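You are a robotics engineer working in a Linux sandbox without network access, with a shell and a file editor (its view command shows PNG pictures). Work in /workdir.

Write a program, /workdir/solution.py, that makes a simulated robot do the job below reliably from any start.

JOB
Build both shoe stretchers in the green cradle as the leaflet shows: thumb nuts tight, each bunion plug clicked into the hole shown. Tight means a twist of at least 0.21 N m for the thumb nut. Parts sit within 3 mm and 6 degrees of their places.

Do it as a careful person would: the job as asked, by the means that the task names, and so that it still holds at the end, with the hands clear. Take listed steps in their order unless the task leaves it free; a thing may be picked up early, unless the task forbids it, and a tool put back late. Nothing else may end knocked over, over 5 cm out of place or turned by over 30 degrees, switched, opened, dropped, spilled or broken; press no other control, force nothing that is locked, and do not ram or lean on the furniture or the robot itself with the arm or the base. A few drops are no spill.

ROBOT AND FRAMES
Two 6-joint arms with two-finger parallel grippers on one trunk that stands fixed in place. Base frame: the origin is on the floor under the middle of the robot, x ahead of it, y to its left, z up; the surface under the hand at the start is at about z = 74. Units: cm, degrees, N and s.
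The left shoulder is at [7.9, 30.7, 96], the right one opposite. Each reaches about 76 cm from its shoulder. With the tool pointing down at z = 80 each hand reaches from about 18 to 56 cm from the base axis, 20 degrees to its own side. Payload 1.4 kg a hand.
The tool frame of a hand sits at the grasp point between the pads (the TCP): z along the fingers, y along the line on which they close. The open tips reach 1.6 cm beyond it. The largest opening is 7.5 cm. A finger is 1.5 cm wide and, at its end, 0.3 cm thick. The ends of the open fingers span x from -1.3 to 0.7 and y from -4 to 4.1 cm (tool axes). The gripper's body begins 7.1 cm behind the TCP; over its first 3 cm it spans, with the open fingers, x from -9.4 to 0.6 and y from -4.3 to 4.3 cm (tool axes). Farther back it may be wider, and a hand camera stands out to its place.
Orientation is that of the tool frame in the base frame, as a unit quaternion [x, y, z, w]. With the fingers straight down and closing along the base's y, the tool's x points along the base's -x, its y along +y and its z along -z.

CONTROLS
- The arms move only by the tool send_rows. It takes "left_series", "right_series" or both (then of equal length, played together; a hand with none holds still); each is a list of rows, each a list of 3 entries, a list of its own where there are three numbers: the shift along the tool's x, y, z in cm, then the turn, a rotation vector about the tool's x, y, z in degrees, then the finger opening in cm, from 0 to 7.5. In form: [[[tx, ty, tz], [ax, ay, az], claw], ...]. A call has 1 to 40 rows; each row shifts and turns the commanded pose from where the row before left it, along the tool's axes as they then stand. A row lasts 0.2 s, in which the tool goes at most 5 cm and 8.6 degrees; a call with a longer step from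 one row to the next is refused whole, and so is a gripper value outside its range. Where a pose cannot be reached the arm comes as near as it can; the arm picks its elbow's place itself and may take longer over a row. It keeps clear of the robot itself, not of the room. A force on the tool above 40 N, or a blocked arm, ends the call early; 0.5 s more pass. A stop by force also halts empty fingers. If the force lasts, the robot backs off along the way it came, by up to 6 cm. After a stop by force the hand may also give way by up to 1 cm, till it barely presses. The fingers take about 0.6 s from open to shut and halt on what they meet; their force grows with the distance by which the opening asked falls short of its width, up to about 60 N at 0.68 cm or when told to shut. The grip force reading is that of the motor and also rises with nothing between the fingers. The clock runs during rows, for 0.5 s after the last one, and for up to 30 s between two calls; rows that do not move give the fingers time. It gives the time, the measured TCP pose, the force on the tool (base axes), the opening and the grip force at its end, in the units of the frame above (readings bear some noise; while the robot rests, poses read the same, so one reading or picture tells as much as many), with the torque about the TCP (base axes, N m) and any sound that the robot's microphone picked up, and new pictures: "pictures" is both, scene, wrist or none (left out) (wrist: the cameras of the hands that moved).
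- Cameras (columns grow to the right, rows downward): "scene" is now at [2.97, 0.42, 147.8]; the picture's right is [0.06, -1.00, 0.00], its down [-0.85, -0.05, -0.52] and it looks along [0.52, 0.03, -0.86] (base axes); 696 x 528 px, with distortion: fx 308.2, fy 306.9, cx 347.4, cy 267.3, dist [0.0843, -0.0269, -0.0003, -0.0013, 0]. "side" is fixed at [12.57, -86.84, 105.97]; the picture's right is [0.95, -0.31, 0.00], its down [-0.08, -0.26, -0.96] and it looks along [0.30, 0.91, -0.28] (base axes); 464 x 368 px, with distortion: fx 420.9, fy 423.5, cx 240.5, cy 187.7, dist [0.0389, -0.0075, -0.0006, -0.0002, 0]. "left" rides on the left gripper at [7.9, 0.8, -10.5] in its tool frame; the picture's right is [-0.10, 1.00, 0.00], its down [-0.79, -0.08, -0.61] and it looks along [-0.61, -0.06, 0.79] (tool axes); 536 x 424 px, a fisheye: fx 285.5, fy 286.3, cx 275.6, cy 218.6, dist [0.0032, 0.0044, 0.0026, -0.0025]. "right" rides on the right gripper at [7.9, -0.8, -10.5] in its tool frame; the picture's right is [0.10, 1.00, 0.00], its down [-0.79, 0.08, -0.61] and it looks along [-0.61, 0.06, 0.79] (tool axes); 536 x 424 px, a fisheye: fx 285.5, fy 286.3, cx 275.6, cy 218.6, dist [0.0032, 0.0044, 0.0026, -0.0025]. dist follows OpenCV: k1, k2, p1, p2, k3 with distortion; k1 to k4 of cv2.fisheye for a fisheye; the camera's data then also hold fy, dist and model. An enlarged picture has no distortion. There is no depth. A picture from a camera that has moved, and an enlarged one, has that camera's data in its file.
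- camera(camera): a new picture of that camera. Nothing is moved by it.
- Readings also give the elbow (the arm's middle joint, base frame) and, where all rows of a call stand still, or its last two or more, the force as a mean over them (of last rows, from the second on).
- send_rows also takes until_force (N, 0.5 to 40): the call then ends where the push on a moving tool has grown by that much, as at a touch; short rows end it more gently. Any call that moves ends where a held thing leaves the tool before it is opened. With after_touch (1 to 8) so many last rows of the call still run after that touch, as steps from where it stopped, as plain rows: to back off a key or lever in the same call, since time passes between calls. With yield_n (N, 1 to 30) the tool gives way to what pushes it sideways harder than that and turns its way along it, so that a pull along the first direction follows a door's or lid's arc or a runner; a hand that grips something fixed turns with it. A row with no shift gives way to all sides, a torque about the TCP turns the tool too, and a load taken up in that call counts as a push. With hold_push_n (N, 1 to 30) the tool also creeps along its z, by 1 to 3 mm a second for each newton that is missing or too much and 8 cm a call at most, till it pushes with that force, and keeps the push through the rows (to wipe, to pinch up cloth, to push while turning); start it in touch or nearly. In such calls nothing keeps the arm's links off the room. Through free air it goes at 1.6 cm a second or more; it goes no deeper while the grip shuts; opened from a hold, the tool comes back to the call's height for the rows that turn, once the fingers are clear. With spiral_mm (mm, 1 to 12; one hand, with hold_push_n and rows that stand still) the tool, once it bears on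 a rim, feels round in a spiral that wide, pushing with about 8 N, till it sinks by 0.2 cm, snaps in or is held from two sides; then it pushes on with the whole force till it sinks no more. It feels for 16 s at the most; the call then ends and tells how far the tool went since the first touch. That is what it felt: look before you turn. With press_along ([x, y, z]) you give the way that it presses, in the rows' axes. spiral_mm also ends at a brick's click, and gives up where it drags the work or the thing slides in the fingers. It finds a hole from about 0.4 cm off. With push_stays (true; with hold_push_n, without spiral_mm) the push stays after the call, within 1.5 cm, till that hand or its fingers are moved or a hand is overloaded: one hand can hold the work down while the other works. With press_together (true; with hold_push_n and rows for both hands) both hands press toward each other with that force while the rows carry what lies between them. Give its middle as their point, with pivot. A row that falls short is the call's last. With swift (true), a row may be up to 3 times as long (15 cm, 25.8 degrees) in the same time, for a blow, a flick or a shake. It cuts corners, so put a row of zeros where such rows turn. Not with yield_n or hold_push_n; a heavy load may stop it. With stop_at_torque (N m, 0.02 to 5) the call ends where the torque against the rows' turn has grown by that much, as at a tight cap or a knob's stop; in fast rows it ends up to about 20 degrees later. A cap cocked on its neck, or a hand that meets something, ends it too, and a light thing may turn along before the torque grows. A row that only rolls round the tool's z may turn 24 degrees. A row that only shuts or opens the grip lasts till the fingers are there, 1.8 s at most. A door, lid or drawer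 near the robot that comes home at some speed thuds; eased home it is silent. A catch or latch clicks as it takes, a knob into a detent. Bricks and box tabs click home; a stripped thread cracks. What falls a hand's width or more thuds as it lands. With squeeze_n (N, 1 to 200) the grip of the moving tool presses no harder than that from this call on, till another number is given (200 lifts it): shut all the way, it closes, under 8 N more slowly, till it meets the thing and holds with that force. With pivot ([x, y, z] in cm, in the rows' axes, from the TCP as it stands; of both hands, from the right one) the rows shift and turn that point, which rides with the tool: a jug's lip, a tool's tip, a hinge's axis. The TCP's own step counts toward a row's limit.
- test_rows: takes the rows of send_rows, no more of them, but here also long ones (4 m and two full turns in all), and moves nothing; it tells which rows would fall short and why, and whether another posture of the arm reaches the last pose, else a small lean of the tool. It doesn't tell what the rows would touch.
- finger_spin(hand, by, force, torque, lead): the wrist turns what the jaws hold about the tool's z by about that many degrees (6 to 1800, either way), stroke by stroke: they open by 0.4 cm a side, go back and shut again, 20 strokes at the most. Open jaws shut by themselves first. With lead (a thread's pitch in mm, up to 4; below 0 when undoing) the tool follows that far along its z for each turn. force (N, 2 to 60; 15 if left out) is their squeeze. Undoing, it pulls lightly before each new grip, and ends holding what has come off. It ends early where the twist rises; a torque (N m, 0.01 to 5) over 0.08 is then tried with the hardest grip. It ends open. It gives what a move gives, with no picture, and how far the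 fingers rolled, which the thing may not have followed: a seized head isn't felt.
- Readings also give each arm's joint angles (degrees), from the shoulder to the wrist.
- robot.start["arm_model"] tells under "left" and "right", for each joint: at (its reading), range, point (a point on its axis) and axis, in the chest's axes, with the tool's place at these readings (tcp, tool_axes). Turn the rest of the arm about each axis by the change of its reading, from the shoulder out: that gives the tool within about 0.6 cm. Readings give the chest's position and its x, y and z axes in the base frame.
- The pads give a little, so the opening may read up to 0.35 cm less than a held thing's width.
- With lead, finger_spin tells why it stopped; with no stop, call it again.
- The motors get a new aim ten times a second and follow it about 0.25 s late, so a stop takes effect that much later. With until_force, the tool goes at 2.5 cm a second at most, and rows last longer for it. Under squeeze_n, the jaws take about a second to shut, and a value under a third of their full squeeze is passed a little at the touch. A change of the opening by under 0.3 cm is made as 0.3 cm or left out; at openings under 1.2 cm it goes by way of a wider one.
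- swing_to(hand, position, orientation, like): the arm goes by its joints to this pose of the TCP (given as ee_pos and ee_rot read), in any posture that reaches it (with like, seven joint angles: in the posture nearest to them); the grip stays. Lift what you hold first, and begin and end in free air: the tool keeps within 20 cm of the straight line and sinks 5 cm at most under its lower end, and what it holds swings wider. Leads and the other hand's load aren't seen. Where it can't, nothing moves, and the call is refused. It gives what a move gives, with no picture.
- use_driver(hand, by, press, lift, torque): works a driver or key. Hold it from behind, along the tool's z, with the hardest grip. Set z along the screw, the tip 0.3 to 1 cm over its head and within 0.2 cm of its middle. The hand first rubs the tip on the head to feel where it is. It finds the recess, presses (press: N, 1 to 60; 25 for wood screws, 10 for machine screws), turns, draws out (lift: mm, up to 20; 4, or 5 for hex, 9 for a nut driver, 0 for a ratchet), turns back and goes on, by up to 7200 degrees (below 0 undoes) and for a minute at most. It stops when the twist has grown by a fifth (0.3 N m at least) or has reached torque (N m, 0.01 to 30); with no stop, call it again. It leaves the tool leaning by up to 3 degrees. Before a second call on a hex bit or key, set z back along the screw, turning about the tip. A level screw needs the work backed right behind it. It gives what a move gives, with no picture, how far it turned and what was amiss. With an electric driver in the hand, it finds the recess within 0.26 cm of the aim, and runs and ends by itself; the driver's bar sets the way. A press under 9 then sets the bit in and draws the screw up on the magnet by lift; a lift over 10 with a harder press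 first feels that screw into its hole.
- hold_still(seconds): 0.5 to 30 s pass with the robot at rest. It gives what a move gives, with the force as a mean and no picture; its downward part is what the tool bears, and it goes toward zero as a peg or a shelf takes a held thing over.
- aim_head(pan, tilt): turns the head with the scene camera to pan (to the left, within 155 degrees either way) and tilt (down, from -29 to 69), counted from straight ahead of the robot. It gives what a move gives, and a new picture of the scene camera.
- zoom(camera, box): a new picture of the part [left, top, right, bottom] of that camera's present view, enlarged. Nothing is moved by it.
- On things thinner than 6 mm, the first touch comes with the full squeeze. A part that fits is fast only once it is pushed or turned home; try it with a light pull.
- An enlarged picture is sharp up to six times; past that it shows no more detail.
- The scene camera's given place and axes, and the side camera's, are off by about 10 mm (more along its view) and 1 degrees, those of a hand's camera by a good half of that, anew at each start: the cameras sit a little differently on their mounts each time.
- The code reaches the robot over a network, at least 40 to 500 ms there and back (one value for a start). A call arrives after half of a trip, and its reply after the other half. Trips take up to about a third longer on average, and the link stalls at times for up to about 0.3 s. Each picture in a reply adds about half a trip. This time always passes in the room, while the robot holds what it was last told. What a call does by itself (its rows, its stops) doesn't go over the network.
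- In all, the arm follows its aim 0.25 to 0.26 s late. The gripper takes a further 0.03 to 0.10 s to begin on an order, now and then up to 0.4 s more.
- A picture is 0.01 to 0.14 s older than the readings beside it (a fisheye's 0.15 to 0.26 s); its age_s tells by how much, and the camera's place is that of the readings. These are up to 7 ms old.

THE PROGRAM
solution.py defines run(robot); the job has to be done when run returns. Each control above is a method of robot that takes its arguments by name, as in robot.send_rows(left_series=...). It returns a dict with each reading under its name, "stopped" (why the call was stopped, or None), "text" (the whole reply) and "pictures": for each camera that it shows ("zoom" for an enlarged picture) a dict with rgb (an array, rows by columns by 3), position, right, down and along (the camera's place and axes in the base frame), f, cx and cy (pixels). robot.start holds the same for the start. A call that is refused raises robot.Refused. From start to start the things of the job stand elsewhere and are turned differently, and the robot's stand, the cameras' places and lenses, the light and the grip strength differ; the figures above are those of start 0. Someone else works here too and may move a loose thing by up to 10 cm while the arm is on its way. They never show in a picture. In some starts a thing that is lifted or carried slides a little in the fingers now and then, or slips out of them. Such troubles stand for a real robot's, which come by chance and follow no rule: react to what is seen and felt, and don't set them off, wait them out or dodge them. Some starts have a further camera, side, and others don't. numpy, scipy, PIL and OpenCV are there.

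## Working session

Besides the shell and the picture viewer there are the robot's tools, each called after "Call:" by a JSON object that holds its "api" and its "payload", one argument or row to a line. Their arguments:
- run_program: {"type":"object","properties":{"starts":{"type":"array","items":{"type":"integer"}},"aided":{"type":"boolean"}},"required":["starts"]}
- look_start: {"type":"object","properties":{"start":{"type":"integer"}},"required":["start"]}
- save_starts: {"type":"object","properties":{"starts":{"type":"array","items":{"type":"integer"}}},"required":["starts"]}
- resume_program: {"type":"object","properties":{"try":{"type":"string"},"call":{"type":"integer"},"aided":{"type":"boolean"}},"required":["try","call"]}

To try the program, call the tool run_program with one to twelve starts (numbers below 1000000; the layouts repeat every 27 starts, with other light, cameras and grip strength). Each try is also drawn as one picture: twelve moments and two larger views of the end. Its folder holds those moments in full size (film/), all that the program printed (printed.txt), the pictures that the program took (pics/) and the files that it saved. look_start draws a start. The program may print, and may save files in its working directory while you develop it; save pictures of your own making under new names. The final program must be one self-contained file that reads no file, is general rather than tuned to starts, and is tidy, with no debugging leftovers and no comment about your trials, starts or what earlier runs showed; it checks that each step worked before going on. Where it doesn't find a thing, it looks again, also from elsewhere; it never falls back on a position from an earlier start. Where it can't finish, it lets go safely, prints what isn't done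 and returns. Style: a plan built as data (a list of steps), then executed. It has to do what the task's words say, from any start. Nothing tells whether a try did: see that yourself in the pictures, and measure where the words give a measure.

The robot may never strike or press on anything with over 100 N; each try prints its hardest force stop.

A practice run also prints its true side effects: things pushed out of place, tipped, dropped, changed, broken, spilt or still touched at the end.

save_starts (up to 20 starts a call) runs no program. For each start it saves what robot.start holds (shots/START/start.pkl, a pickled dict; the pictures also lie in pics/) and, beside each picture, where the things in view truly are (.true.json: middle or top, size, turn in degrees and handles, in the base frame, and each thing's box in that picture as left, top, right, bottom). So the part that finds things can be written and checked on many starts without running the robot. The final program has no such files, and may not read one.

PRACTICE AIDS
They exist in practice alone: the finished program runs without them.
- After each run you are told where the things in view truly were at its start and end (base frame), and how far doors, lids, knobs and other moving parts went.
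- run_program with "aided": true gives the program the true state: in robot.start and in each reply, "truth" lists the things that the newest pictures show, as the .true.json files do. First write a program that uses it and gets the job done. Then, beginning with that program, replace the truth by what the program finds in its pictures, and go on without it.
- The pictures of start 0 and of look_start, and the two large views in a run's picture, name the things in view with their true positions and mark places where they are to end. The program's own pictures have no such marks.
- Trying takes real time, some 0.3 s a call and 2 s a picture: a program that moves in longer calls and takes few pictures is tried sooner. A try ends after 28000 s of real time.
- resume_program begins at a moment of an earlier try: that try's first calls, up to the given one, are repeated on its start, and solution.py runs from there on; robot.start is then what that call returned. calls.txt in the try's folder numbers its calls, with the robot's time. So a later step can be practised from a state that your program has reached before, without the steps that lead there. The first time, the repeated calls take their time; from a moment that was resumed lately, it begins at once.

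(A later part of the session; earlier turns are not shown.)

```bash
cd /workdir && cat p/70* p/80*
```

```text
# ---------------------------------------------------------------------------------- planning

HOVER = 4.5
RELEASE = 0.55          # how much wider than a part the fingers open at its place
Leg = namedtuple('Leg', 'arm grip start goal final price')


def strain(arm, tools):
    """A cost for how awkward these tool poses are for the arm; infinite out of reach."""
    slack = np.minimum(*[arm.chain.slack(arm.rough_joints(shift(0, 0, up) @ tools)) for up in (0, HOVER + 1)])
    lean = np.arccos(np.clip(-tools[..., 2, 2], -1, 1)) / DEG
    askew = np.abs(np.arcsin(np.clip(tools[..., 2, 1], -1, 1))) / DEG
    cost = (np.maximum(0, 32 - slack) / 12) ** 2 + (lean / 42) ** 2 + (askew / 12) ** 2
    return np.where((slack > 4) & (lean < 66) & (askew < 32), cost, np.inf)


def handling(arm, kind, poses, relief, openings):
    """For each grip, the least cost of holding the part at one of these poses, and that pose."""
    tools = poses[:, None] @ kind.tools
    cost = strain(arm, tools)
    some = np.isfinite(cost)
    cost[some] += relief.crowding(tools[some], np.broadcast_to(openings, cost.shape)[some])
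    return cost.min(0) + [g.cost for g in kind.grips], poses[cost.argmin(0)]


def stages(kind, relief):
    """Poses at which a part can be put down on free flat ground, and a cost for each."""
    spots = np.array([(x, side * y, 0.) for x in np.arange(-13.5, 14, 3) for y in np.arange(1.5, 37, 3) for side in (1, -1)])
    found = []
    for rest in kind.stages:
        for R in spins(360 if kind.round and rest[2, 2] > 0.99 else 15) @ rest:
            poses = pose(R, spots - R @ kind.shape.middle)
            floor = relief.height(spots)
            poses[:, 2, 3] = floor + kind.height(R)
            under = kind.hull @ R.T + poses[:, None, :3, 3]
            free = (relief.height(under, -1) < floor[:, None] + 0.02).all(1) & (relief.height(under) > floor[:, None] - 0.02).all(1)
            found.append(poses[free & (floor < DECK) & ((floor < 0.02) | (not kind.round))])
    poses = np.concatenate(found)
    edge = np.minimum(17.8 - np.abs(poses[:, 0, 3]), 10)
    return poses, 4 + 0.1 * (10 - edge)


def plan(arms, part, goals, relief):
    """The first leg of the cheapest way to get a part to one of the goals, put down at most twice between."""
    kind = part.kind
    widths, openings = np.array([(g.width, g.opening) for g in kind.grips]).T
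    first, start_poses = map(np.array, zip(*[handling(arm, kind, kind.alike(part.T), relief, openings) for arm in arms]))
    last, goal_poses = map(np.array, zip(*[handling(arm, kind, goals, relief, widths + RELEASE) for arm in arms]))
    for a, g in part.barred:
        first[a, g] += 3
    if not np.isfinite(first).any() or not np.isfinite(last).any():
        raise Trouble(f'neither hand can {"place" if np.isfinite(first).any() else "get at"} the {kind.name}')
    a, g = np.unravel_index(np.argmin(first + last), first.shape)
    price = (first + last)[a, g]
    direct = Leg(arms[a], g, start_poses[a, g], goal_poses[a, g], True, price)
    if price < first.min() + last.min() + 6:
        return direct

    poses, tolls = stages(kind, relief)
    step = 360 if not kind.round else 30 if kind is NUT else 180
    variants = np.array([kind.alike(T, step) for T in poses])
    extra = np.array([g.cost for g in kind.grips])
    cost, place = np.full((len(poses), *first.shape), np.inf), np.zeros((len(poses), *first.shape), int)
    for rest in np.unique(np.round(poses[:, 2, :3], 2), axis=0):
        some = np.flatnonzero(np.abs(poses[:, 2, :3] - rest).max(1) < 0.02)
        for v in range(variants.shape[1]):
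            tools = variants[some[0], v] @ kind.tools
            lowest = ((HAND + HAND_SPREAD * 3) @ tools[:, 2, :3].T + tools[:, 2, 3]).min(0) - poses[some[0], 2, 3]
            grips = np.flatnonzero((lowest + kind.height(poses[some[0], :3, :3]) > 0.08) & (np.abs(tools[:, 2, 1]) < 0.2))
            for a, arm in enumerate(arms):
                cells = np.ix_(some, [a], grips)
                new = (strain(arm, variants[some, v][:, None] @ kind.tools[grips]) + extra[grips])[:, None]
                place[cells], cost[cells] = np.where(new < cost[cells], v, place[cells]), np.minimum(new, cost[cells])
    checked = np.zeros(len(poses), bool)
    while True:
        arrive, leave = (cost + first).min((1, 2)) + tolls, (cost + last).min((1, 2))
        via = (cost + (cost + (leave + tolls)[:, None, None]).min(0)).min((1, 2))
        back = (cost + (cost + arrive[:, None, None]).min(0)).min((1, 2)) + tolls + leave
        total = arrive + np.minimum(leave, via)
        best = np.argmin(total)
        if total[best] >= price:
            if np.isfinite(price):
                return direct
            raise Trouble(f'found no way to bring the {kind.name} to its place')
        needed = [best] + [np.argmin(back)] * int(via[best] < leave[best])
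        if checked[needed].all():
            a, g = np.unravel_index(np.argmin(cost[best] + first), first.shape)
            return Leg(arms[a], g, start_poses[a, g], variants[best, place[best, a, g]], False, total[best])
        order = np.argsort(np.minimum(total, back))
        for s in {*needed, *order[~checked[order]][:25]} - {*np.flatnonzero(checked)}:
            a, g = np.nonzero(np.isfinite(cost[s]))
            cost[s, a, g] += relief.crowding(variants[s, place[s, a, g]] @ kind.tools[g], openings[g])
            checked[s] = True


def longest_run(arm, tools, relief):
    """Of a ring of tool poses, the most in a row that the arm can follow."""
    q = arm.rough_joints(shift(0, 0, 0.5) @ tools)
    ends = np.minimum(q - arm.chain.limits[:, 0], arm.chain.limits[:, 1] - q).min(-1)
    free = (ends > 12 * DEG) & (arm.chain.slack(q) > -3) & np.isfinite(relief.crowding(shift(0, 0, 0.3) @ tools, 4.2))
    order = np.roll(np.arange(len(tools)), -np.argmin(free))
    runs = np.split(order, np.flatnonzero(~free[order]))
    return max((run[free[run]] for run in runs), key=len)


def route(arm, goal, relief, claw):
    """Joint angles that take the hand, with what it holds, over everything to the goal's joint angles."""
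    points = np.vstack([HAND + HAND_SPREAD * max(claw, arm.width), HAND + HAND_SPREAD * min(claw, arm.width)])
    if arm.held:
        points = np.vstack([points, apply(arm.held.in_hand, arm.held.kind.hull)])
    chain, ends = arm.chain, [arm.q, goal]
    tools = [arm.model(q, arm.play)[0] for q in ends]

    def raised(T, up):
        q = np.clip(arm.rough_joints(shift(0, 0, up) @ T), chain.limits[:, 0] + 4 * DEG, chain.limits[:, 1] - 4 * DEG)
        q[2] = max(q[2], chain.zero[2] + LEAST_BEND + 8 * DEG)
        return q

    def gap(q):
        world = apply(arm.model(q, arm.play)[0], points)
        return (world[:, 2] - relief.height(world, -1)).min()

    def steps(a, b):
        A, B = chain.forward(a)[0], chain.forward(b)[0]
        count = int(max(np.linalg.norm(A[:3, 3] - B[:3, 3]) / 3.5, np.abs(a - b).max() / (6.5 * DEG))) + 1
        return [a + (b - a) * k / count for k in range(1, count + 1)]

    middle = (ends[0] + ends[1]) / 2
    home = np.r_[middle[0], 22 * DEG, 88 * DEG, 58 * DEG, 90 * DEG, middle[5]]
    for detour in ([], [home]):
        for height in (0, 4, 6.5, 9, 11.5, 14, 18, 23):
            tops = [raised(T, height - T[2, 3]) if height > T[2, 3] + 0.5 else q for T, q in zip(tools, ends)]
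            stops = [tops[0], *detour, tops[1]]
            across = [q for a, b in zip(stops, stops[1:]) for q in steps(a, b)]
            if all(gap(q) > min(1.5, gap(tops[0]) - 0.1, gap(tops[1]) - 0.1) and gap(q) > 0.6 for q in across):
                up = steps(ends[0], tops[0]) + tops[:1] if tops[0] is not ends[0] else []
                down = tops[1:] + steps(tops[1], ends[1]) if tops[1] is not ends[1] else []
                return up + across + down
    raise Trouble(f'found no free way for the {arm.name} hand')


def viewpoint(arm, target, distance, relief, slant=0, earlier=()):
    """The easiest tool pose, and its cost, from which the hand's camera sees the target at about this slant.

    It keeps away from the lines of sight of earlier views.
    """
    R = (spins(15)[:, None] @ turn(np.arange(-30, 50, 10)[:, None] * DEG * -Y) @ DOWN).reshape(-1, 3, 3)
    sight = arm.camera[:3, :3] @ unit(np.array([0, -0.2, 1]))
    tools, rays = pose(R, target - R @ (arm.camera[:3, 3] + distance * sight)), R @ sight
    cost = strain(arm, tools) + relief.crowding(shift(0, 0, -2) @ tools, 7.5)
    cost += ((np.arccos(-rays[:, 2]) / DEG - slant) / (15 if slant else 33)) ** 2
    for view in earlier:
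        cost += 10 * np.exp(5 * (rays @ unit(target - view.T[:3, 3]) - 1))
    way = target + rays[:, None] * np.arange(-8, -1.9, 0.5)[:, None]
    cost += 10 * (way[..., 2] < relief.height(way, 3)).any(1)
    return tools[np.argmin(cost)], cost.min()


# ---------------------------------------------------------------------------------- looking

class Workshop:
    """The robot at the bench: it finds the parts, and moves its hands among them."""

    def __init__(self, robot, wanted):
        self.robot, self.wanted, self.arms = robot, wanted, [Arm(robot, 'left'), Arm(robot, 'right')]
        self.scene, self.head, self.parked = None, None, set()

    def park(self, arm):
        """Takes a hand out of the way, beside the bench."""
        if arm not in self.parked:
            goal = arm.chain.solve(arm.to_bench @ pose(DOWN, (24, 54 * arm.side, 98)))
            if self.scene:
                arm.follow(route(arm, goal, self.scene.relief(arm.held), arm.claw))
            else:
                arm.follow(np.linspace(arm.q, goal, 12)[1:])
            self.parked.add(arm)

    def travel(self, arm, T, claw=None):
        """Brings a hand to a pose, over everything in between."""
        self.park(next(other for other in self.arms if other is not arm))
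        self.parked.discard(arm)
        claw = arm.claw if claw is None else claw
        arm.follow(route(arm, arm.joints(T), self.scene.relief(arm.held), arm.width if arm.held else claw), claw)

    def lift(self, arm, height=HOVER):
        """Raises a hand straight up, as far as it reaches."""
        path = []
        for up in np.linspace(0, height, int(height / 0.8) + 2)[1:]:
            T = shift(0, 0, up) @ arm.tool()
            if arm.chain.slack(arm.rough_joints(T)) < -6:
                break
            path.append(arm.joints(T))
        if path:
            arm.follow(path, free=False)

    def find_bench(self):
        """Finds the green cradle with the head's camera, which sets the bench frame."""
        grid = np.stack(np.meshgrid(np.arange(15, 95, 0.5), np.arange(-60, 60, 0.5), TABLE_TOP - TABLE + DECK), -1)[:, :, 0]
        for pan in (5, 30, -20):
            picture = self.robot.aim_head(pan=pan, tilt=56)['pictures']['scene']
            view = View(picture)
            pixels = view.project(grid)
            F, inside = sample(tones(view.rgb), pixels), view.inside(pixels)
            red, yellow, _ = np.moveaxis(F - np.median(F[inside], 0), 2, 0)
            green = cv2.morphologyEx(((red < -0.17) & (yellow > -0.2) & inside).astype(np.uint8), cv2.MORPH_OPEN, np.ones((5, 5)))
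            _, labels = cv2.connectedComponents(green)
            spots = grid[labels == 1 + np.argmax(np.bincount(labels.ravel(), minlength=2)[1:])]
            if not 550 < len(spots) / 4 < 950:
                continue
            middle, _, angle = cv2.minAreaRect(spots[:, :2].astype(np.float32))
            to_bench = inverse(pose(turn(((angle + 45) % 90 - 45) * DEG * Z), (*middle, TABLE_TOP - TABLE)))
            view, bench = View(picture, to_bench), Body(BENCH, np.eye(4))
            align([view], [bench], eye=Body(None, view.T, doubt(1.2, 1.2, 1, 1.5)))
            if bench.match > 0.3:
                self.scene, self.head = Scene(to_bench), view
                self.scene.find_leaflet(view)
                for arm in self.arms:
                    arm.refer_to(to_bench)
                return
        raise Trouble('the green cradle is not in sight')

    def head_views(self):
        """Enlarged pictures of both halves of the bench."""
        for arm in self.arms:
            self.park(arm)
        (x0, x1, y0, y1), views = WORK_AREA, []
        for area in ((x0, x1, -3, y1), (x0, x1, y0, 3)):
            box = self.head.box(rectangle(*area, 0))
            views.append(View(self.robot.zoom(camera='scene', box=box)['pictures']['zoom']))
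            views[-1].T = self.head.T
        align([self.head, *views], [self.scene.bench], self.scene.parts, Body(None, self.head.T, doubt(0.4, 0.4, 0.4, 0.4)))
        return views

    def look(self, arm, view=None):
        """Corrects the poses of the tool, of what it holds and of all other parts in a picture from the hand."""
        view = view or arm.picture()
        eye, held = Body(None, arm.tool(), arm.tool_cov()), arm.held
        if held:
            held.T, held.cov = eye.T @ held.grasp, held.play(eye.T, 0.08, 1.5)
        shown = [part for part in self.scene.parts if view.inside(view.project(apply(part.T, part.kind.hull))).any()]
        for part in self.scene.parts:
            part.match, part.shown = 0., 0
        for part in shown:
            part.cov = part.cov + RESTING
        align([view], [self.scene.bench, *shown], [self.scene.leaflet], eye, held)
        arm.learn(eye.T, eye.cov)
        if held:
            slid = Part(held.kind, held.T, held.play(eye.T, 0.4, 6))
            align([view], [slid], self.scene.others(held))
            if slid.match > held.match + 0.07:
                held.T, held.match = slid.T, slid.match
                held.grasp = held.kind.nearest(inverse(eye.T) @ slid.T, held.grasp)
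            held.in_hand = held.kind.nearest(inverse(eye.T) @ held.T, held.grasp)
        return view

    def view_of(self, target, distance, slant=0, earlier=(), arms=None, claw=7.5):
        """Takes the better placed hand to where its camera sees the target. Returns that arm, if there is one."""
        relief, target = self.scene.relief(), np.array(target, float)
        options = [(*viewpoint(arm, target, distance, relief, slant, earlier), arm) for arm in arms or self.arms]
        T, cost, arm = min(options, key=lambda option: option[1] + 1.5 * (option[2] in self.parked))
        if np.isfinite(cost):
            self.travel(arm, T, claw)
            return arm

    def survey(self):
        """Finds the bench and the parts, and lets each arm learn where its hand truly is."""
        for arm in self.arms:
            self.park(arm)
        self.find_bench()
        views = self.head_views()
        self.scene.find(self.wanted, views)
        for arm in self.arms:
            for x, y, distance, claw in ((-3, 16, 34, 7.5), (6, 32, 30, 2.), (-8, 36, 28, 4.)):
                if self.view_of((x, y * arm.side, 0), distance, arms=[arm], claw=claw):
                    view = arm.picture()
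                    arm.find_mount(view)
                    views.append(self.look(arm, view))
        self.scene.find(self.wanted, views)
        for arm in self.arms[::-1]:
            self.feel_fingertips(arm)

    def feel_fingertips(self, arm):
        """Touches a free spot of the bench lightly, which tells how far the fingers truly reach."""
        relief, R = self.scene.relief(), spins(30) @ DOWN
        spots = np.array([(x, y * arm.side, 0.) for x in np.arange(-13, 4, 2) for y in np.arange(3, 36, 2)])
        spots[:, 2] = self.scene.ground.height(spots)
        spots = spots[(relief.height(spots, -1) == spots[:, 2]) & (spots[:, 2] < DECK)]
        spots[:, 2] = np.where(spots[:, 2] > 1, DECK, 0)
        tools = pose(R, spots[:, None] - R @ FINGERTIPS).reshape(-1, 4, 4)
        cost = strain(arm, tools) + relief.crowding(shift(0, 0, 0.4) @ tools, 1.5) + 0.2 * np.hypot(*tools[:, :2, 3].T)
        T = tools[np.argmin(cost)]
        self.travel(arm, shift(0, 0, 3) @ T, 0)
        self.look(arm)
        arm.move(shift(0, 0, 1.1) @ T, step=0.5)
        self.look(arm)
        arm.sink(arm.tool()[2, 3] - T[2, 3] + 0.6, FINGERTIPS)
        self.look(arm)
        arm.lengthen(np.clip(arm.tool()[2, 3] - T[2, 3], -0.2, 0.7))
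        self.lift(arm)

    def search(self, kind):
        """Looks over the whole bench anew, and then from close by, till no part of this kind is missing."""
        views = self.head_views()
        self.scene.forget(views)
        if kind not in self.scene.find(self.wanted, views):
            return
        for unusual in (False, True):
            for x, y in ((0, -36), (0, 34), (12, 18), (12, -18), (-10, -18), (-10, 18), (0, 0), (20, -40), (20, 36)):
                if kind not in self.scene.find(self.wanted, views, unusual, views[-1:] if len(views) > 2 else views):
                    return
                arm = self.view_of((x, y, 0), 28, 30 * unusual)
                if arm:
                    views.append(self.look(arm))
            views = views[:2]

    def examine(self, part):
        """Looks closely at a round part from two sides to learn which way it points."""
        views = []
        for _ in range(2):
            middle = apply(part.T, part.kind.anchor)
            arm = self.view_of(middle, 19, 50, views)
            if arm:
                part.cov = doubt(0.2, 0.15, 5, 5)
                view = self.look(arm)
                self.confirm(part)
                views.append(arm.picture(view.box(middle + rectangle(-2, 2, -2, 2, 0))))
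        self.scene.orient(part, views)
        return views

    def confirm(self, part):
        """Gives a part up for lost if the last picture does not show it where it was."""
        if part.shown and part.match < 0.8 * GOOD_MATCH:
            self.scene.parts.remove(part)
            raise Trouble(f'the {part.kind.name} is not where it was')
```

```bash
cd /workdir && cat p/90*
```

```text
# ---------------------------------------------------------------------------------- building

Step = namedtuple('Step', 'name kind base place fixing')
SNUG, TIGHT = 0.2, 0.42             # N m, as the wrist reckons them with its own friction
PUSHES = (10, 16, 22, 28)           # N


class Builder(Workshop):
    """Carries out steps, each of which brings one part to its place and fixes it there."""

    def __init__(self, robot, steps):
        super().__init__(robot, Counter(step.kind for step in steps))
        self.steps, self.placed, self.done = steps, {}, set()

    def goal(self, step):
        return self.placed[step.base].T @ step.place if step.base else step.place

    def offsets(self, step, part):
        """How far the part's seats are from their places: the most sideways and the most upward."""
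        miss = apply(part.T, part.kind.seats) - apply(self.goal(step), part.kind.seats)
        return np.hypot(miss[:, 0], miss[:, 1]).max(), miss[:, 2].max()

    def choose(self, step):
        """The loose part that is best for this step, looked for anew if need be."""
        def loose():
            return [part for part in self.scene.parts if part.kind is step.kind and not part.seated]

        def price(part):
            try:
                return self.leg(step, part).price + 0.03 * np.linalg.norm(part.middle - self.goal(step)[:3, 3])
            except Trouble:
                return np.inf

        if sum(part.kind is step.kind for part in self.scene.parts) < self.wanted[step.kind]:
            self.search(step.kind)
        if not loose():
            raise Trouble(f'found no {step.kind.name}')
        return min(loose(), key=price) if len(loose()) > 1 else loose()[0]

    def leg(self, step, part):
        return plan(self.arms, part, step.kind.alike(shift(0, 0, step.kind.slide) @ self.goal(step)), self.scene.relief(part))

    def pick(self, part, leg):
        """Takes a part up, after looking at it from right above."""
        arm, kind, grip = leg.arm, part.kind, part.kind.grips[leg.grip]

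        def over(height):
            return shift(0, 0, height) @ kind.nearest(part.T, leg.start) @ grip.tool

        self.travel(arm, over(HOVER), grip.opening)
        for height in (2.2, 0):
            part.cov = part.cov + doubt(0.1, 0.02, 0.4, 1.5)
            view = self.look(arm)
            self.confirm(part)
            if height and self.scene.forget([view]):
                raise Trouble('a part has been moved')
            arm.move(over(height), step=0.8, free=height > 0)
        for _ in range(3):
            self.look(arm)
            if np.linalg.norm(between(arm.tool(), over(0))[:3]) < (0.15 if kind.round else 0.25):
                break
            arm.move(over(0), free=False)
        part.take_up(arm.tool(), grip)
        arm.grip(0, kind.squeeze, 6)
        arm.held = part
        if not grip.width - 0.45 < arm.width < grip.width + 0.3:
            part.barred.append((self.arms.index(arm), leg.grip))
            self.let_go(arm)
            raise Trouble(f'the fingers missed the {kind.name}')
        self.lift(arm)
        self.look(arm)

    def let_go(self, arm, opening=None):
        """Opens the fingers, lifts the hand and looks at how the part has come to rest."""
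        part, arm.held = arm.held, None
        part.T, part.cov = arm.tool() @ part.in_hand, doubt(0.2, 0.3, 3, 3)
        arm.grip(opening or part.grip.opening, wait=3)
        self.lift(arm)
        return self.look(arm)

    def put_down(self, arm, goal):
        """Sets the held part down on free ground."""
        part = arm.held
        self.travel(arm, shift(0, 0, 2.5) @ goal @ inverse(part.in_hand))
        self.look(arm)
        arm.move(shift(0, 0, -0.15) @ goal @ inverse(part.in_hand), step=0.5, free=False)
        view = self.let_go(arm)
        part.barred = []
        self.confirm(part)
        self.scene.lay(part, [view])

    def insert(self, step, arm, planned):
        """Lowers the held part onto its seats, trying afresh until they engage."""
        part, kind = arm.held, step.kind

        def over(height):
            return shift(0, 0, height) @ kind.nearest(self.goal(step), planned) @ inverse(part.in_hand)

        def engaged():
            for body in self.placed.values():
                body.cov = body.cov + doubt(0.05, 0, 0, 0.3)
            self.look(arm)
            aside, up = self.offsets(step, part)
            return up < kind.gap - 0.25 and aside < 0.3

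        self.travel(arm, over(kind.gap + 2))
        for attempt in range(8):
            self.look(arm)
            arm.move(over(kind.gap + 0.7), step=0.4)
            for _ in range(2):
                self.look(arm)
                seats = apply(part.in_hand, kind.seats)
                arm.settle(over(kind.gap), seats, 0.45)
            height = (apply(arm.tool(), seats) - apply(self.goal(step), kind.seats))[:, 2].mean()
            arm.sink(height - kind.gap + 1.1, seats.mean(0))
            if engaged():
                break
            self.lift(arm, 1.6)
        else:
            raise Trouble(f'the {kind.name} does not go in')
        if not step.fixing and kind.gap > 1:
            lowest = [up for up in (0, 0.3) if np.isfinite(self.scene.relief(part).crowding(over(up)[None], part.grip.width + RELEASE))]
            arm.move(over(min(lowest, default=kind.slide)), step=0.5, free=False)
        else:
            arm.push(4, seats.mean(0))

    def bring(self, step):
        """Brings a part to its place, by way of free ground if it must change hands or be turned over."""
        for _ in range(6):
            part = self.choose(step)
            if part.kind.round:
                self.examine(part)
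            leg = self.leg(step, part)
            self.pick(part, leg)
            if leg.final:
                break
            self.put_down(leg.arm, leg.goal)
        else:
            raise Trouble(f'the {step.kind.name} does not come to lie right')
        arm, snaps = leg.arm, leg.arm.snaps
        self.insert(step, arm, leg.goal)
        if step.fixing == 'press':
            for force in PUSHES[:3]:
                if arm.snaps > snaps or arm.push(force, apply(part.in_hand, part.kind.seats[0])):
                    break
        self.let_go(arm, part.grip.width + RELEASE)
        self.confirm(part)
        self.accept(step, part)
        if not step.fixing or step.fixing == 'press' and arm.snaps > snaps:
            self.done.add(step.name)

    def in_place(self, step, part):
        aside, up = self.offsets(step, part)
        loose = 0 if step.name in self.done or not step.fixing else part.kind.slide + 0.15
        return aside < 0.3 and up < 0.3 + loose and part.T[2, 2] > np.cos((12 if part.kind.round else 5) * DEG)

    def accept(self, step, part):
        """Books a part as seated if the last picture shows it so."""
        if not self.in_place(step, part):
            raise Trouble(f'the {part.kind.name} has not come to its place')
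        height = part.T[2, 3] if step.fixing == 'screw' else self.goal(step)[2, 3]
        part.T = pose(upright(part.T[:3, 2]) @ part.T[:3, :3], (*part.T[:2, 3], height))
        part.cov, part.seated, self.placed[step.name] = doubt(0.05, 0, 0, 0.5), True, part

    def screw(self, step):
        """Runs a nut down its stud stroke by stroke, and tightens it slowly till it no longer follows."""
        nut = self.placed[step.name]

        def ring(up, rotations):
            return pose(rotations, nut.T[:3, 3] + up * Z - rotations @ (0.15, 0, 1.15))

        def stroke(rotations, torque):
            """Grips the nut and turns it. Returns the degrees turned, if it met that torque."""
            for _ in range(2):
                if np.linalg.norm(between(arm.tool(), ring(0.1, rotations[0]))[:3]) > 0.15:
                    arm.move(ring(0.1, rotations[0]), step=0.6, free=False)
            arm.grip(0, 60, 5)
            if abs(arm.width - 2.7) > 0.35:
                raise Trouble('the fingers missed the thumb nut')
            first = arm.q[5]
            met = arm.follow([arm.joints(T) for T in ring(-0.05, rotations)], free=False, torque=torque)
            turned = abs(arm.q[5] - first) / DEG
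            if met:
                arm.reset()
            arm.grip(4.2, wait=2)
            return turned if met else None

        def height():
            nut.cov = doubt(0.03, 0.3, 0, 1)
            self.look(arm)
            return self.offsets(step, nut)[1]

        relief, options = self.scene.relief(nut), []
        for arm in self.arms:
            for lean in (0, 12, 24):
                R = spins(6)[::-1] @ turn(-lean * DEG * Y) @ DOWN
                R = R[longest_run(arm, ring(0, R), relief)]
                options.append((min(len(R), 34) - 0.5 * lean + (arm not in self.parked), arm, R))
        _, arm, fast = max(options, key=lambda option: option[0])
        if len(fast) < 6:
            raise Trouble('neither hand can turn the thumb nut')
        slow = turn(np.arange(min(4 * len(fast) - 3, 38))[:, None] * -1.5 * DEG * Z) @ fast[0]
        self.travel(arm, ring(2.5, fast[0]), 4.2)
        gently, held = False, 0
        for _ in range(8 + 600 // len(fast)):
            up = height()
            turned = stroke(slow, TIGHT) if gently else stroke(fast, SNUG)
            held = held + 1 if gently and turned is not None and turned < 25 else 0
            if held == 2 and up < 0.2:
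                self.lift(arm)
                self.done.add(step.name)
                return
            gently = turned is not None or gently and up < 0.05
            back = np.argmin(np.linalg.norm(fast - arm.tool()[:3, :3], axis=(1, 2)))
            arm.follow([arm.joints(T) for T in ring(0.45, fast[back::-1])], free=False)
            if held == 2:
                arm.follow([arm.joints(T) for T in ring(0.45, fast)], free=False)
                stroke(fast[::-1], None)
        raise Trouble('the thumb nut does not come tight')

    def press(self, step):
        """Presses a plug with the shut fingertips, harder and harder till it snaps home."""
        plug = self.placed[step.name]
        leans = np.arange(-30, 65, 5)
        R = (spins(10)[:, None] @ turn(leans[:, None] * DEG * -Y) @ DOWN).reshape(-1, 3, 3)
        tips = FINGERTIPS + 0.55 * np.clip(-R[:, 2, :1] / 0.2, -1, 1) * X
        tools = pose(R, apply(plug.T, 1.45 * Z) - (R @ tips[..., None])[..., 0])
        crowding = self.scene.relief(plug).crowding(shift(0, 0, -0.3) @ tools, 0)
        costs = np.array([strain(arm, tools) + crowding + 4 * (1 + R[:, 2, 2]) for arm in self.arms])
        if not np.isfinite(costs).any():
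            raise Trouble(f'neither hand can press the {step.kind.name}')
        a, k = np.unravel_index(np.argmin(costs), costs.shape)
        arm, tip, snaps = self.arms[a], tips[k], self.arms[a].snaps

        def over(height):
            return pose(R[k], apply(plug.T, (1.45 + height) * Z) - R[k] @ tip)

        self.travel(arm, over(2.5), 0)
        self.look(arm)
        arm.move(over(0.7), step=0.5)
        self.look(arm)
        arm.settle(over(0), tip[None], 0.45)
        arm.sink(apply(arm.tool(), tip)[2] - apply(over(0), tip)[2] + 0.5, tip)
        for force in PUSHES:
            if arm.snaps > snaps or np.linalg.norm(apply(arm.tool(), tip) - apply(over(0), tip)) > 0.5 or arm.push(force, tip):
                break
        self.lift(arm)
        self.look(arm)
        if arm.snaps == snaps:
            raise Trouble(f'the {step.kind.name} has not snapped in')
        self.done.add(step.name)

    def recover(self):
        """After a mishap: puts back what is still held, takes the hands away and looks at the bench afresh."""
        for arm in self.arms:
            if arm in self.parked:
                continue
            arm.reset()
            part = arm.held
            if part:
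                arm.grip(0, part.kind.squeeze, 4)
                if abs(arm.width - part.grip.width) > 0.5:
                    self.scene.parts.remove(part)
                    arm.held = None
            if not arm.held and arm.width > 0.3:
                arm.grip(arm.width + RELEASE * (arm.claw == 0), wait=3)
            self.lift(arm)
            if arm.held:
                self.put_down(arm, part.origin)
        views = self.head_views()
        self.scene.forget(views)
        self.scene.find(self.wanted, views)

    def do(self, step):
        """Carries out one step, and starts on it anew after each mishap."""
        for tried in range(8):
            try:
                if tried:
                    self.recover()
                if step.name not in self.placed:
                    self.bring(step)
                if step.name not in self.done:
                    getattr(self, step.fixing)(step)
                return
            except (Trouble, self.robot.Refused) as trouble:
                self.report(step, trouble)
        raise Trouble(f'gave up on the {step.name}')

    def report(self, step, trouble):
        print(f'{step.name}: {trouble}')


def leaflet_steps():
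    """The job as the leaflet shows it, in its order. Each place is given in the frame of the part under it."""
    lanes = {'beech': LANE, 'cedar': -LANE}
    steps = [Step(f'{wood} spindle', SPINDLE, None, shift(0, y, DECK), None) for wood, y in lanes.items()]
    steps += [Step(kind.name, kind, f'{wood} spindle', shift(8.64, 2.6 * side, 0.6), None) for (wood, side), kind in TOES.items()]
    steps += [Step(kind.name, kind, f'{wood} spindle', shift(-9.4, 0, 2.2), None) for wood, kind in HEELS.items()]
    steps += [Step(f'{wood} thumb nut', NUT, f'{wood} spindle', shift(-9.4, 0, 5.9), 'screw') for wood in lanes]
    for kind, wood, side, hole in ((SMALL_PLUG, 'beech', 1, 4), (SMALL_PLUG, 'cedar', 1, 4), (SMALL_PLUG, 'beech', -1, 0),
                                   (SMALL_PLUG, 'cedar', -1, 0), (LARGE_PLUG, 'beech', 1, 2), (LARGE_PLUG, 'cedar', -1, 2),
                                   (LARGE_PLUG, 'cedar', 1, 0)):
        toe, (x, z) = TOES[wood, side].name, TOE_HOLES[hole]
        steps.append(Step(f'{kind.name} in the {toe}', kind, toe, shift(x, -HOLE_LINE * side, z), 'press'))
    return steps
```

```bash
cd /workdir && cat hook.py devlib.py e8.py e12.py mk sm sub.py t8.py; ls runs | tail -8
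```

```text
# ======================= development hook
import pickle, time, os, traceback, io
np.set_printoptions(precision=2, suppress=True, linewidth=200)
LOG = []; BASE = [0]
DEVF = open('dev.txt', 'w')
def say(*a):
    print(f'[{BASE[0] + len(LOG)}]', *a, file=DEVF, flush=True)
USUAL = ('clock', 'left', 'right', 'chest', 'head pan', 'taken', 'stopped in', 'stops so far')
class Rec:
    def __init__(self, robot):
        self._r, self.start, self.Refused = robot, robot.start, robot.Refused
    def __getattr__(self, name):
        f = getattr(self._r, name)
        def call(**k):
            try:
                r = f(**k)
            except self.Refused as e:
                LOG.append((name, k, ('refused', str(e)))); say('REFUSED', name, e); raise
            LOG.append((name, k, slim(r)))
            if r.get('stopped'): say('stopped', name, r['stopped'])
            if name not in ('camera', 'zoom', 'aim_head'):
                odd = [l for l in r['text'].split('\n') if l and (not l.startswith(USUAL) or 'sound' in l)]
                if odd: say('TEXT', name, ' | '.join(odd)[:400])
            return r
        return call
def slim(r):
    if not isinstance(r, dict): return r
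    r = dict(r)
    r['pictures'] = {n: {**p, 'rgb': cv2.imencode('.png', np.asarray(p['rgb']))[1]} for n, p in (r.get('pictures') or {}).items()}
    return r
def dump(robot):
    pickle.dump((slim(robot.start), LOG), open('log.pkl', 'wb'))
def overlay(view, bodies, sc=1, label=''):
    im = cv2.resize(np.clip(view.rgb, 0, 255).astype(np.uint8)[..., ::-1], None, fx=sc, fy=sc, interpolation=cv2.INTER_CUBIC)
    for b in [*bodies, *view.hand[:2]]:
        l = view.outline(b); ok = view.clear(l.points, bodies) if b in bodies else np.ones(len(l.points), bool)
        for p, m in zip(np.round((l.pixels[ok] + .5) * sc - .5).astype(int), l.materials[ok]): im[p[1], p[0]] = (0, 0, 255) if m != 'crease' else (255, 255, 0)
    cv2.putText(im, label, (3, 14), 0, .45, (0, 255, 255), 1); return im
def describe(p):
    R = p.T[:3, :3]; return f"{p.kind.name[:14]:14s} {p.middle} tilt {np.arccos(np.clip(R[2,2],-1,1))/DEG:5.1f} yaw {(np.arctan2(R[1,2],R[0,2]) if p.kind.round else np.arctan2(R[1,0],R[0,0]))/DEG:6.1f} m {p.match:.2f} n {p.shown}"
def tw(t): return np.r_[t[:3], t[3:] / DEG]
def now(): return BASE[0] + len(LOG)
def wrap(cls, name):
    def deco(g):
        f = getattr(cls, name); setattr(cls, name, lambda self, *a, **k: g(f, self, *a, **k))
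    return deco
def keep(name, im):
    os.makedirs('v', exist_ok=True); cv2.imwrite(f'v/{name}.jpg', im, [1, 92])
CUR = {}
@wrap(Workshop, 'look')
def _(f, self, arm, view=None):
    before = arm.tool(); view = f(self, arm, view); h = arm.held
    extra = f'held m {h.match:.2f}/{h.shown} vs grasp {tw(between(h.grasp, h.in_hand))}' if h else ''
    if h and CUR.get('insert'): extra += f" miss {tw(between(h.kind.nearest(self.goal(CUR['step']), h.T), h.T))}"
    say('  look', arm.name[0], 'corr', tw(between(before, arm.tool())), f'b {self.scene.bench.match:.2f}/{self.scene.bench.shown}', extra)
    keep(f'{now():04d}', overlay(view, self.scene.bodies(), 1.5, str(now())))
    return view
@wrap(Workshop, 'survey')
def _(f, self):
    t = time.time(); f(self); say('survey', round(time.time() - t), 's; origin', inverse(self.arms[0].to_bench)[:3, 3])
    for p in self.scene.parts: say('  ', describe(p))
@wrap(Workshop, 'search')
def _(f, self, kind):
    old = list(self.scene.parts); t = time.time(); f(self, kind); say('SEARCH', kind.name, round(time.time() - t), 's')
    for p in old:
        if p not in self.scene.parts: say('   gone', describe(p))
    for p in self.scene.parts:
        if p not in old: say('   new', describe(p))
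@wrap(Workshop, 'examine')
def _(f, self, part):
    views = f(self, part); say('examined', describe(part))
    if views: keep(f'{now():04d}x', np.hstack([cv2.resize(overlay(v, [part], 1.5), (400, 400)) for v in views]))
    return views
@wrap(Builder, 'pick')
def _(f, self, part, leg):
    g = part.kind.grips[leg.grip]; lean = lambda T: round(np.arccos(-(T @ g.tool)[2, 2]) / DEG)
    say('pick', describe(part), leg.arm.name, 'final' if leg.final else f'STAGE {leg.goal[:3, 3]}', f'price {leg.price:.1f} lean', lean(leg.start), lean(leg.goal), 'mid', g.middle)
    f(self, part, leg); say('picked width', leg.arm.width, 'vs plan', tw(between(inverse(g.tool), part.in_hand)))
@wrap(Builder, 'insert')
def _(f, self, step, arm, planned):
    CUR.update(step=step, insert=True)
    try: return f(self, step, arm, planned)
    finally: CUR['insert'] = False
@wrap(Builder, 'let_go')
def _(f, self, arm, *a):
    part = arm.held; v = f(self, arm, *a); say('let go', describe(part), np.array(self.offsets(CUR['step'], part))); return v
@wrap(Arm, 'settle')
def _(f, self, T, seats, height, **k):
    n = now(); r = f(self, T, seats, height, **k)
    say('  settle', now() - n, 'moves; seats', (apply(self.tool(), seats) - apply(T, seats)).ravel(), 'bend', round((self.q[2] - self.chain.zero[2]) / DEG)); return r
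for _n in ('sink', 'push'):
    @wrap(Arm, _n)
    def _(f, self, *a, _n=_n):
        b = self.tool(); r = f(self, *a); say('  ' + _n.upper(), np.round(a[0], 2), '->', r, tw(between(b, self.tool())), self.reply[self.name + '_ft_force']); return r
SHARED = {**{k.name: k for k in [SPINDLE, *TOES.values(), *HEELS.values(), NUT, SMALL_PLUG, LARGE_PLUG]}}
SHARED.update({n + '/s': k.shape for n, k in list(SHARED.items())}); SHARED.update(bench=BENCH, leaflet=LEAFLET, palm=PALM, f1=FINGERS[1], f2=FINGERS[-1])
CLASSES = {c.__name__: c for c in (Builder, Arm, Chain, View, Body, Part, Scene, Relief, Grip, Step)}
def save_state(b):
    ids = {id(v): n for n, v in {**SHARED, **CLASSES}.items()}; ids[id(b.robot)] = 'robot'; ids[id(b.scene.ground)] = 'ground'
    def flat(o, memo):
        if id(o) in ids: return ('@', ids[id(o)])
        if type(o).__name__ in ('Grip', 'Step'): return ('N', type(o).__name__, [flat(x, memo) for x in o])
        if type(o).__name__ in CLASSES:
            if id(o) not in memo:
                memo[id(o)] = None; memo[id(o)] = (type(o).__name__, {k: flat(v, memo) for k, v in o.__dict__.items() if k not in ('tones',)})
            return ('O', id(o))
        if isinstance(o, dict): return ('D', [(flat(k, memo), flat(v, memo)) for k, v in o.items() if k not in ('pictures', 'truth')])
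        if isinstance(o, (list, tuple, set)): return ('L', type(o).__name__, [flat(x, memo) for x in o])
        return ('V', o)
    memo = {}; top = flat(b, memo); os.makedirs('st', exist_ok=True)
    pickle.dump((top, memo, now()), open(f'st/{now()}.pkl', 'wb'))
def load_state(path, robot):
    top, memo, n = pickle.load(open(path, 'rb')); BASE[0] = n
    shared = {**SHARED, **CLASSES, 'robot': robot, 'ground': Relief(pieces_of(Body(BENCH, np.eye(4))))}
    objs = {i: CLASSES[c].__new__(CLASSES[c]) for i, (c, d) in memo.items()}
    def up(x):
        if x[0] == '@': return shared[x[1]]
        if x[0] == 'N': return CLASSES[x[1]](*map(up, x[2]))
        if x[0] == 'O': return objs[x[1]]
        if x[0] == 'D': return {up(k): up(v) for k, v in x[1]}
        if x[0] == 'L': return dict(list=list, tuple=tuple, set=set)[x[1]](map(up, x[2]))
        return x[1]
    for i, (c, d) in memo.items(): objs[i].__dict__.update({k: up(v) for k, v in d.items()})
    return up(top)
@wrap(Builder, 'do')
def _(f, self, step):
    if step.name in self.done: return f(self, step)
    CUR['step'] = step; CUR['b'] = self; say('=====', step.name, 'clock', self.arms[0].reply['clock']); save_state(self); return f(self, step)

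@wrap(Builder, 'report')
def _(f, self, step, trouble): say('NOTE TROUBLE', trouble, '|', ' < '.join(x.name for x in traceback.extract_tb(trouble.__traceback__)[::-1] if x.name not in ('_', '<lambda>'))); f(self, step, trouble)
@wrap(Arm, 'lengthen')
def _(f, self, by): say('NOTE lengthen', self.name, round(by, 2)); f(self, by)
@wrap(Arm, 'follow')
def _(f, self, path, claw=None, free=True, torque=None):
    q = self.q[5]; r = f(self, path, claw, free, torque)
    if torque: say('  STROKE', torque, r, round((self.q[5] - q) / DEG), 'tq', self.reply[self.name + '_wrist_torque'][2], 'nut', np.array(CUR['b'].offsets(CUR['step'], CUR['b'].placed[CUR['step'].name])), 'tool', self.tool()[:3, 3] - CUR['b'].placed[CUR['step'].name].T[:3, 3])
    return r
@wrap(Scene, 'forget')
def _(f, self, views):
    gone = f(self, views)
    for p in gone: say('NOTE forgot', describe(p))
    return gone
import pickle,time,json,glob,sys,os
for f in sorted(glob.glob('/workdir/p/[0-9]*.py')): exec(compile(open(f).read(),f,'exec'))
np.set_printoptions(precision=2,suppress=True,linewidth=200)
def overlay(view,bodies,sc=1,label=''):
    im=cv2.resize(np.clip(view.rgb,0,255).astype(np.uint8)[...,::-1],None,fx=sc,fy=sc,interpolation=cv2.INTER_CUBIC)
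    for b in [*bodies,*view.hand[:2]]:
        l=view.outline(b); ok=view.clear(l.points,bodies) if b in bodies else np.ones(len(l.points),bool)
        for p,m in zip(np.round((l.pixels[ok]+.5)*sc-.5).astype(int),l.materials[ok]): im[p[1],p[0]]=(0,0,255) if m!='crease' else (255,255,0)
    cv2.putText(im,label,(3,14),0,.45,(0,255,255),1); return im
def tile(ims,cols,out='viz/m.png'):
    h=max(i.shape[0] for i in ims); w=max(i.shape[1] for i in ims); M=np.zeros(((len(ims)+cols-1)//cols*h,cols*w,3),np.uint8)
    for k,i in enumerate(ims): M[k//cols*h:k//cols*h+i.shape[0],k%cols*w:k%cols*w+i.shape[1]]=i
    cv2.imwrite(out,M)
def truth(s):
    T={}
    for f in glob.glob(f'/workdir/shots/{s}/pics/*.true.json'):
        for t in json.load(open(f))['things']: T[t['name'],tuple(t['centre'])]=t
    T=list(T.values()); c=[t for t in T if t['name']=='left cedar toe half'][0]['centre']
    return T,np.array([c[0]-7.6,c[1]+26.6,74.9])
KINDS={k.name:k for k in [SPINDLE,*TOES.values(),*HEELS.values(),NUT,SMALL_PLUG,LARGE_PLUG]}; KINDS['stretcher spindle']=SPINDLE
def describe(p):
    R=p.T[:3,:3]; return f"{p.kind.name[:14]:14s} {p.middle} tilt {np.arccos(np.clip(R[2,2],-1,1))/DEG:5.1f} yaw {(np.arctan2(R[1,2],R[0,2]) if p.kind.round else np.arctan2(R[1,0],R[0,0]))/DEG:6.1f} m {p.match:.2f} n {p.shown}"
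def fat(r):
    if not isinstance(r,dict): return r
    r=dict(r); r['pictures']={n:{**p,'rgb':cv2.imdecode(p['rgb'],1)} for n,p in r['pictures'].items()}; return r
class EndOfLog(BaseException): pass
class Replay:
    class Refused(Exception): pass
    def __init__(s,run,start='*',upto=10**9):
        st,s.log=pickle.load(open(glob.glob(f'/workdir/runs/{run:03d}_start{start}/log.pkl')[0],'rb')); s.start=fat(st); s.i=0; s.upto=upto
    def __getattr__(s,name):
        def call(**k):
            if s.i>=min(len(s.log),s.upto): raise EndOfLog()
            n,kk,r=s.log[s.i]
            if n!=name: raise EndOfLog(f'{s.i}: {n} logged, {name} asked')
            s.i+=1
            if isinstance(r,tuple): raise s.Refused(r[1])
            return fat(r)
        return call
WANTED = {SPINDLE: 2, **{k: 1 for k in TOES.values()}, **{k: 1 for k in HEELS.values()}, NUT: 2, SMALL_PLUG: 4, LARGE_PLUG: 3}
def cooked(d):
    v=View.__new__(View); v.__dict__.update(d); v.hand=[]; return v
def hooked():
    import os; d=os.getcwd(); os.chdir('/tmp'); exec(open('/workdir/hook.py').read(),globals()); os.chdir(d)
class NoRobot: start=None
LOGS={}
def logof(run,start):
    if (run,start) not in LOGS: LOGS[run,start]=pickle.load(open(f'/workdir/runs/{run:03d}_start{start}/log.pkl','rb'))
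    return LOGS[run,start][1]
def stateof(run,start,n): return load_state(f'/workdir/runs/{run:03d}_start{start}/st/{n}.pkl',NoRobot())
def spin(arm, **k):
    r = arm.robot.finger_spin(hand=arm.name, **k); b = arm.tool(); arm.read(r); arm.aim = None; arm.claw = arm.width
    say('SPIN', k, tw(between(b, arm.tool())), 'width', arm.width, 'q6', arm.q[5] / DEG)
def run(robot):
    robot = Rec(robot)
    try:
        steps = leaflet_steps(); b = Builder(robot, steps); b.survey()
        for step in steps[:8]: b.do(step)
        for step in steps[8:10]:
            b.do(step)
        save_state(b); say('END')
    except Exception:
        say(traceback.format_exc()); print(traceback.format_exc()[-300:])
    dump(robot)
def run(robot):
    robot = Rec(robot)
    try:
        steps = leaflet_steps(); b = load_state('/workdir/runs/020_start0/st/363.pkl', robot); b.steps = steps
        b.done = {s.name for s in steps[:8]}
        for arm in b.arms: arm.seeming = np.eye(4); arm.snaps = 0
        for s in steps[8:10]: b.placed[s.name].T[2, 3] += .6
        for arm in b.arms[::-1]: b.feel_fingertips(arm)
        for step in steps[8:]: b.do(step)
        save_state(b); say('END')
    except Exception:
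        say(traceback.format_exc()); print(traceback.format_exc()[-300:])
    dump(robot)
#!/bin/bash
cd /workdir; cat p/[0-9]*.py hook.py $1 > solution.py && python3 -m pyflakes solution.py 2>/dev/null | grep -v -E "redefinition|imported but" | head; python3 -c "compile(open('solution.py').read(),'s','exec')"
#!/bin/bash
# short summary of a dev log
grep -hE "settle|SINK|SEEK|PUSH|STROKE|=====|let go|stopped|TEXT|Trouble|SEARCH|Error|pick |examined|REFUSED|NOTE" runs/$1/dev.txt | cut -c1-${2:-140} | awk '/settle/{printf "s%s ", $3; next} {print}'
def sub(f,a,b,n=1):
    f='/workdir/'+f; s=open(f).read(); assert s.count(a)>=1,(f,a); assert n!=1 or s.count(a)==1,(f,a,s.count(a)); open(f,'w').write(s.replace(a,b))
exec(open('devlib.py').read())
class R: pass
steps=leaflet_steps()
seen=set()
for s in range(17):
    T,o=truth(s); key=tuple(np.round(o,1))
    r=R(); r.start=pickle.load(open(f'shots/{s}/start.pkl','rb'))
    print(s,o,r.start['chest position'],end=' ')
    if key in seen: print(); continue
    seen.add(key)
    arms=[Arm(r,'left'),Arm(r,'right')]; tb=shift(*-o)
    for a in arms: a.refer_to(tb)
    sc=Scene(tb); placed={}
    out=[]
    for st in steps:
        goal=placed[st.base].T@st.place if st.base else st.place
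        rel=sc.relief(); best=[]
        k=st.kind
        for arm in arms:
            poses=k.alike(shift(0,0,.5*(k in TOES.values()))@goal)
            tools=poses[:,None]@k.tools; cost=strain(arm,tools); some=np.isfinite(cost)
            op=np.broadcast_to([g.width+.5 for g in k.grips],cost.shape)
            cost[some]+=rel.crowding(tools[some],op[some]); cost+=[g.cost for g in k.grips]
            i,g=np.unravel_index(cost.argmin(),cost.shape)
            best.append((cost.min(),arm.name[0],round(np.arccos(-tools[i,g,2,2])/DEG),k.grips[g].middle[0]))
        b=min(best); out.append(f'{b[0]:.1f}{b[1]}{b[2]}'+('R' if b[3]<-4 else '')+('*' if max(best)[0]==np.inf else ''))
        placed[st.name]=p=Part(k,goal,None); sc.parts.append(p)
    print(' '.join(out))
029_start3
030_start0
030_start1
030_start5
030_start6
031_start0
032_start0
033_start0
```

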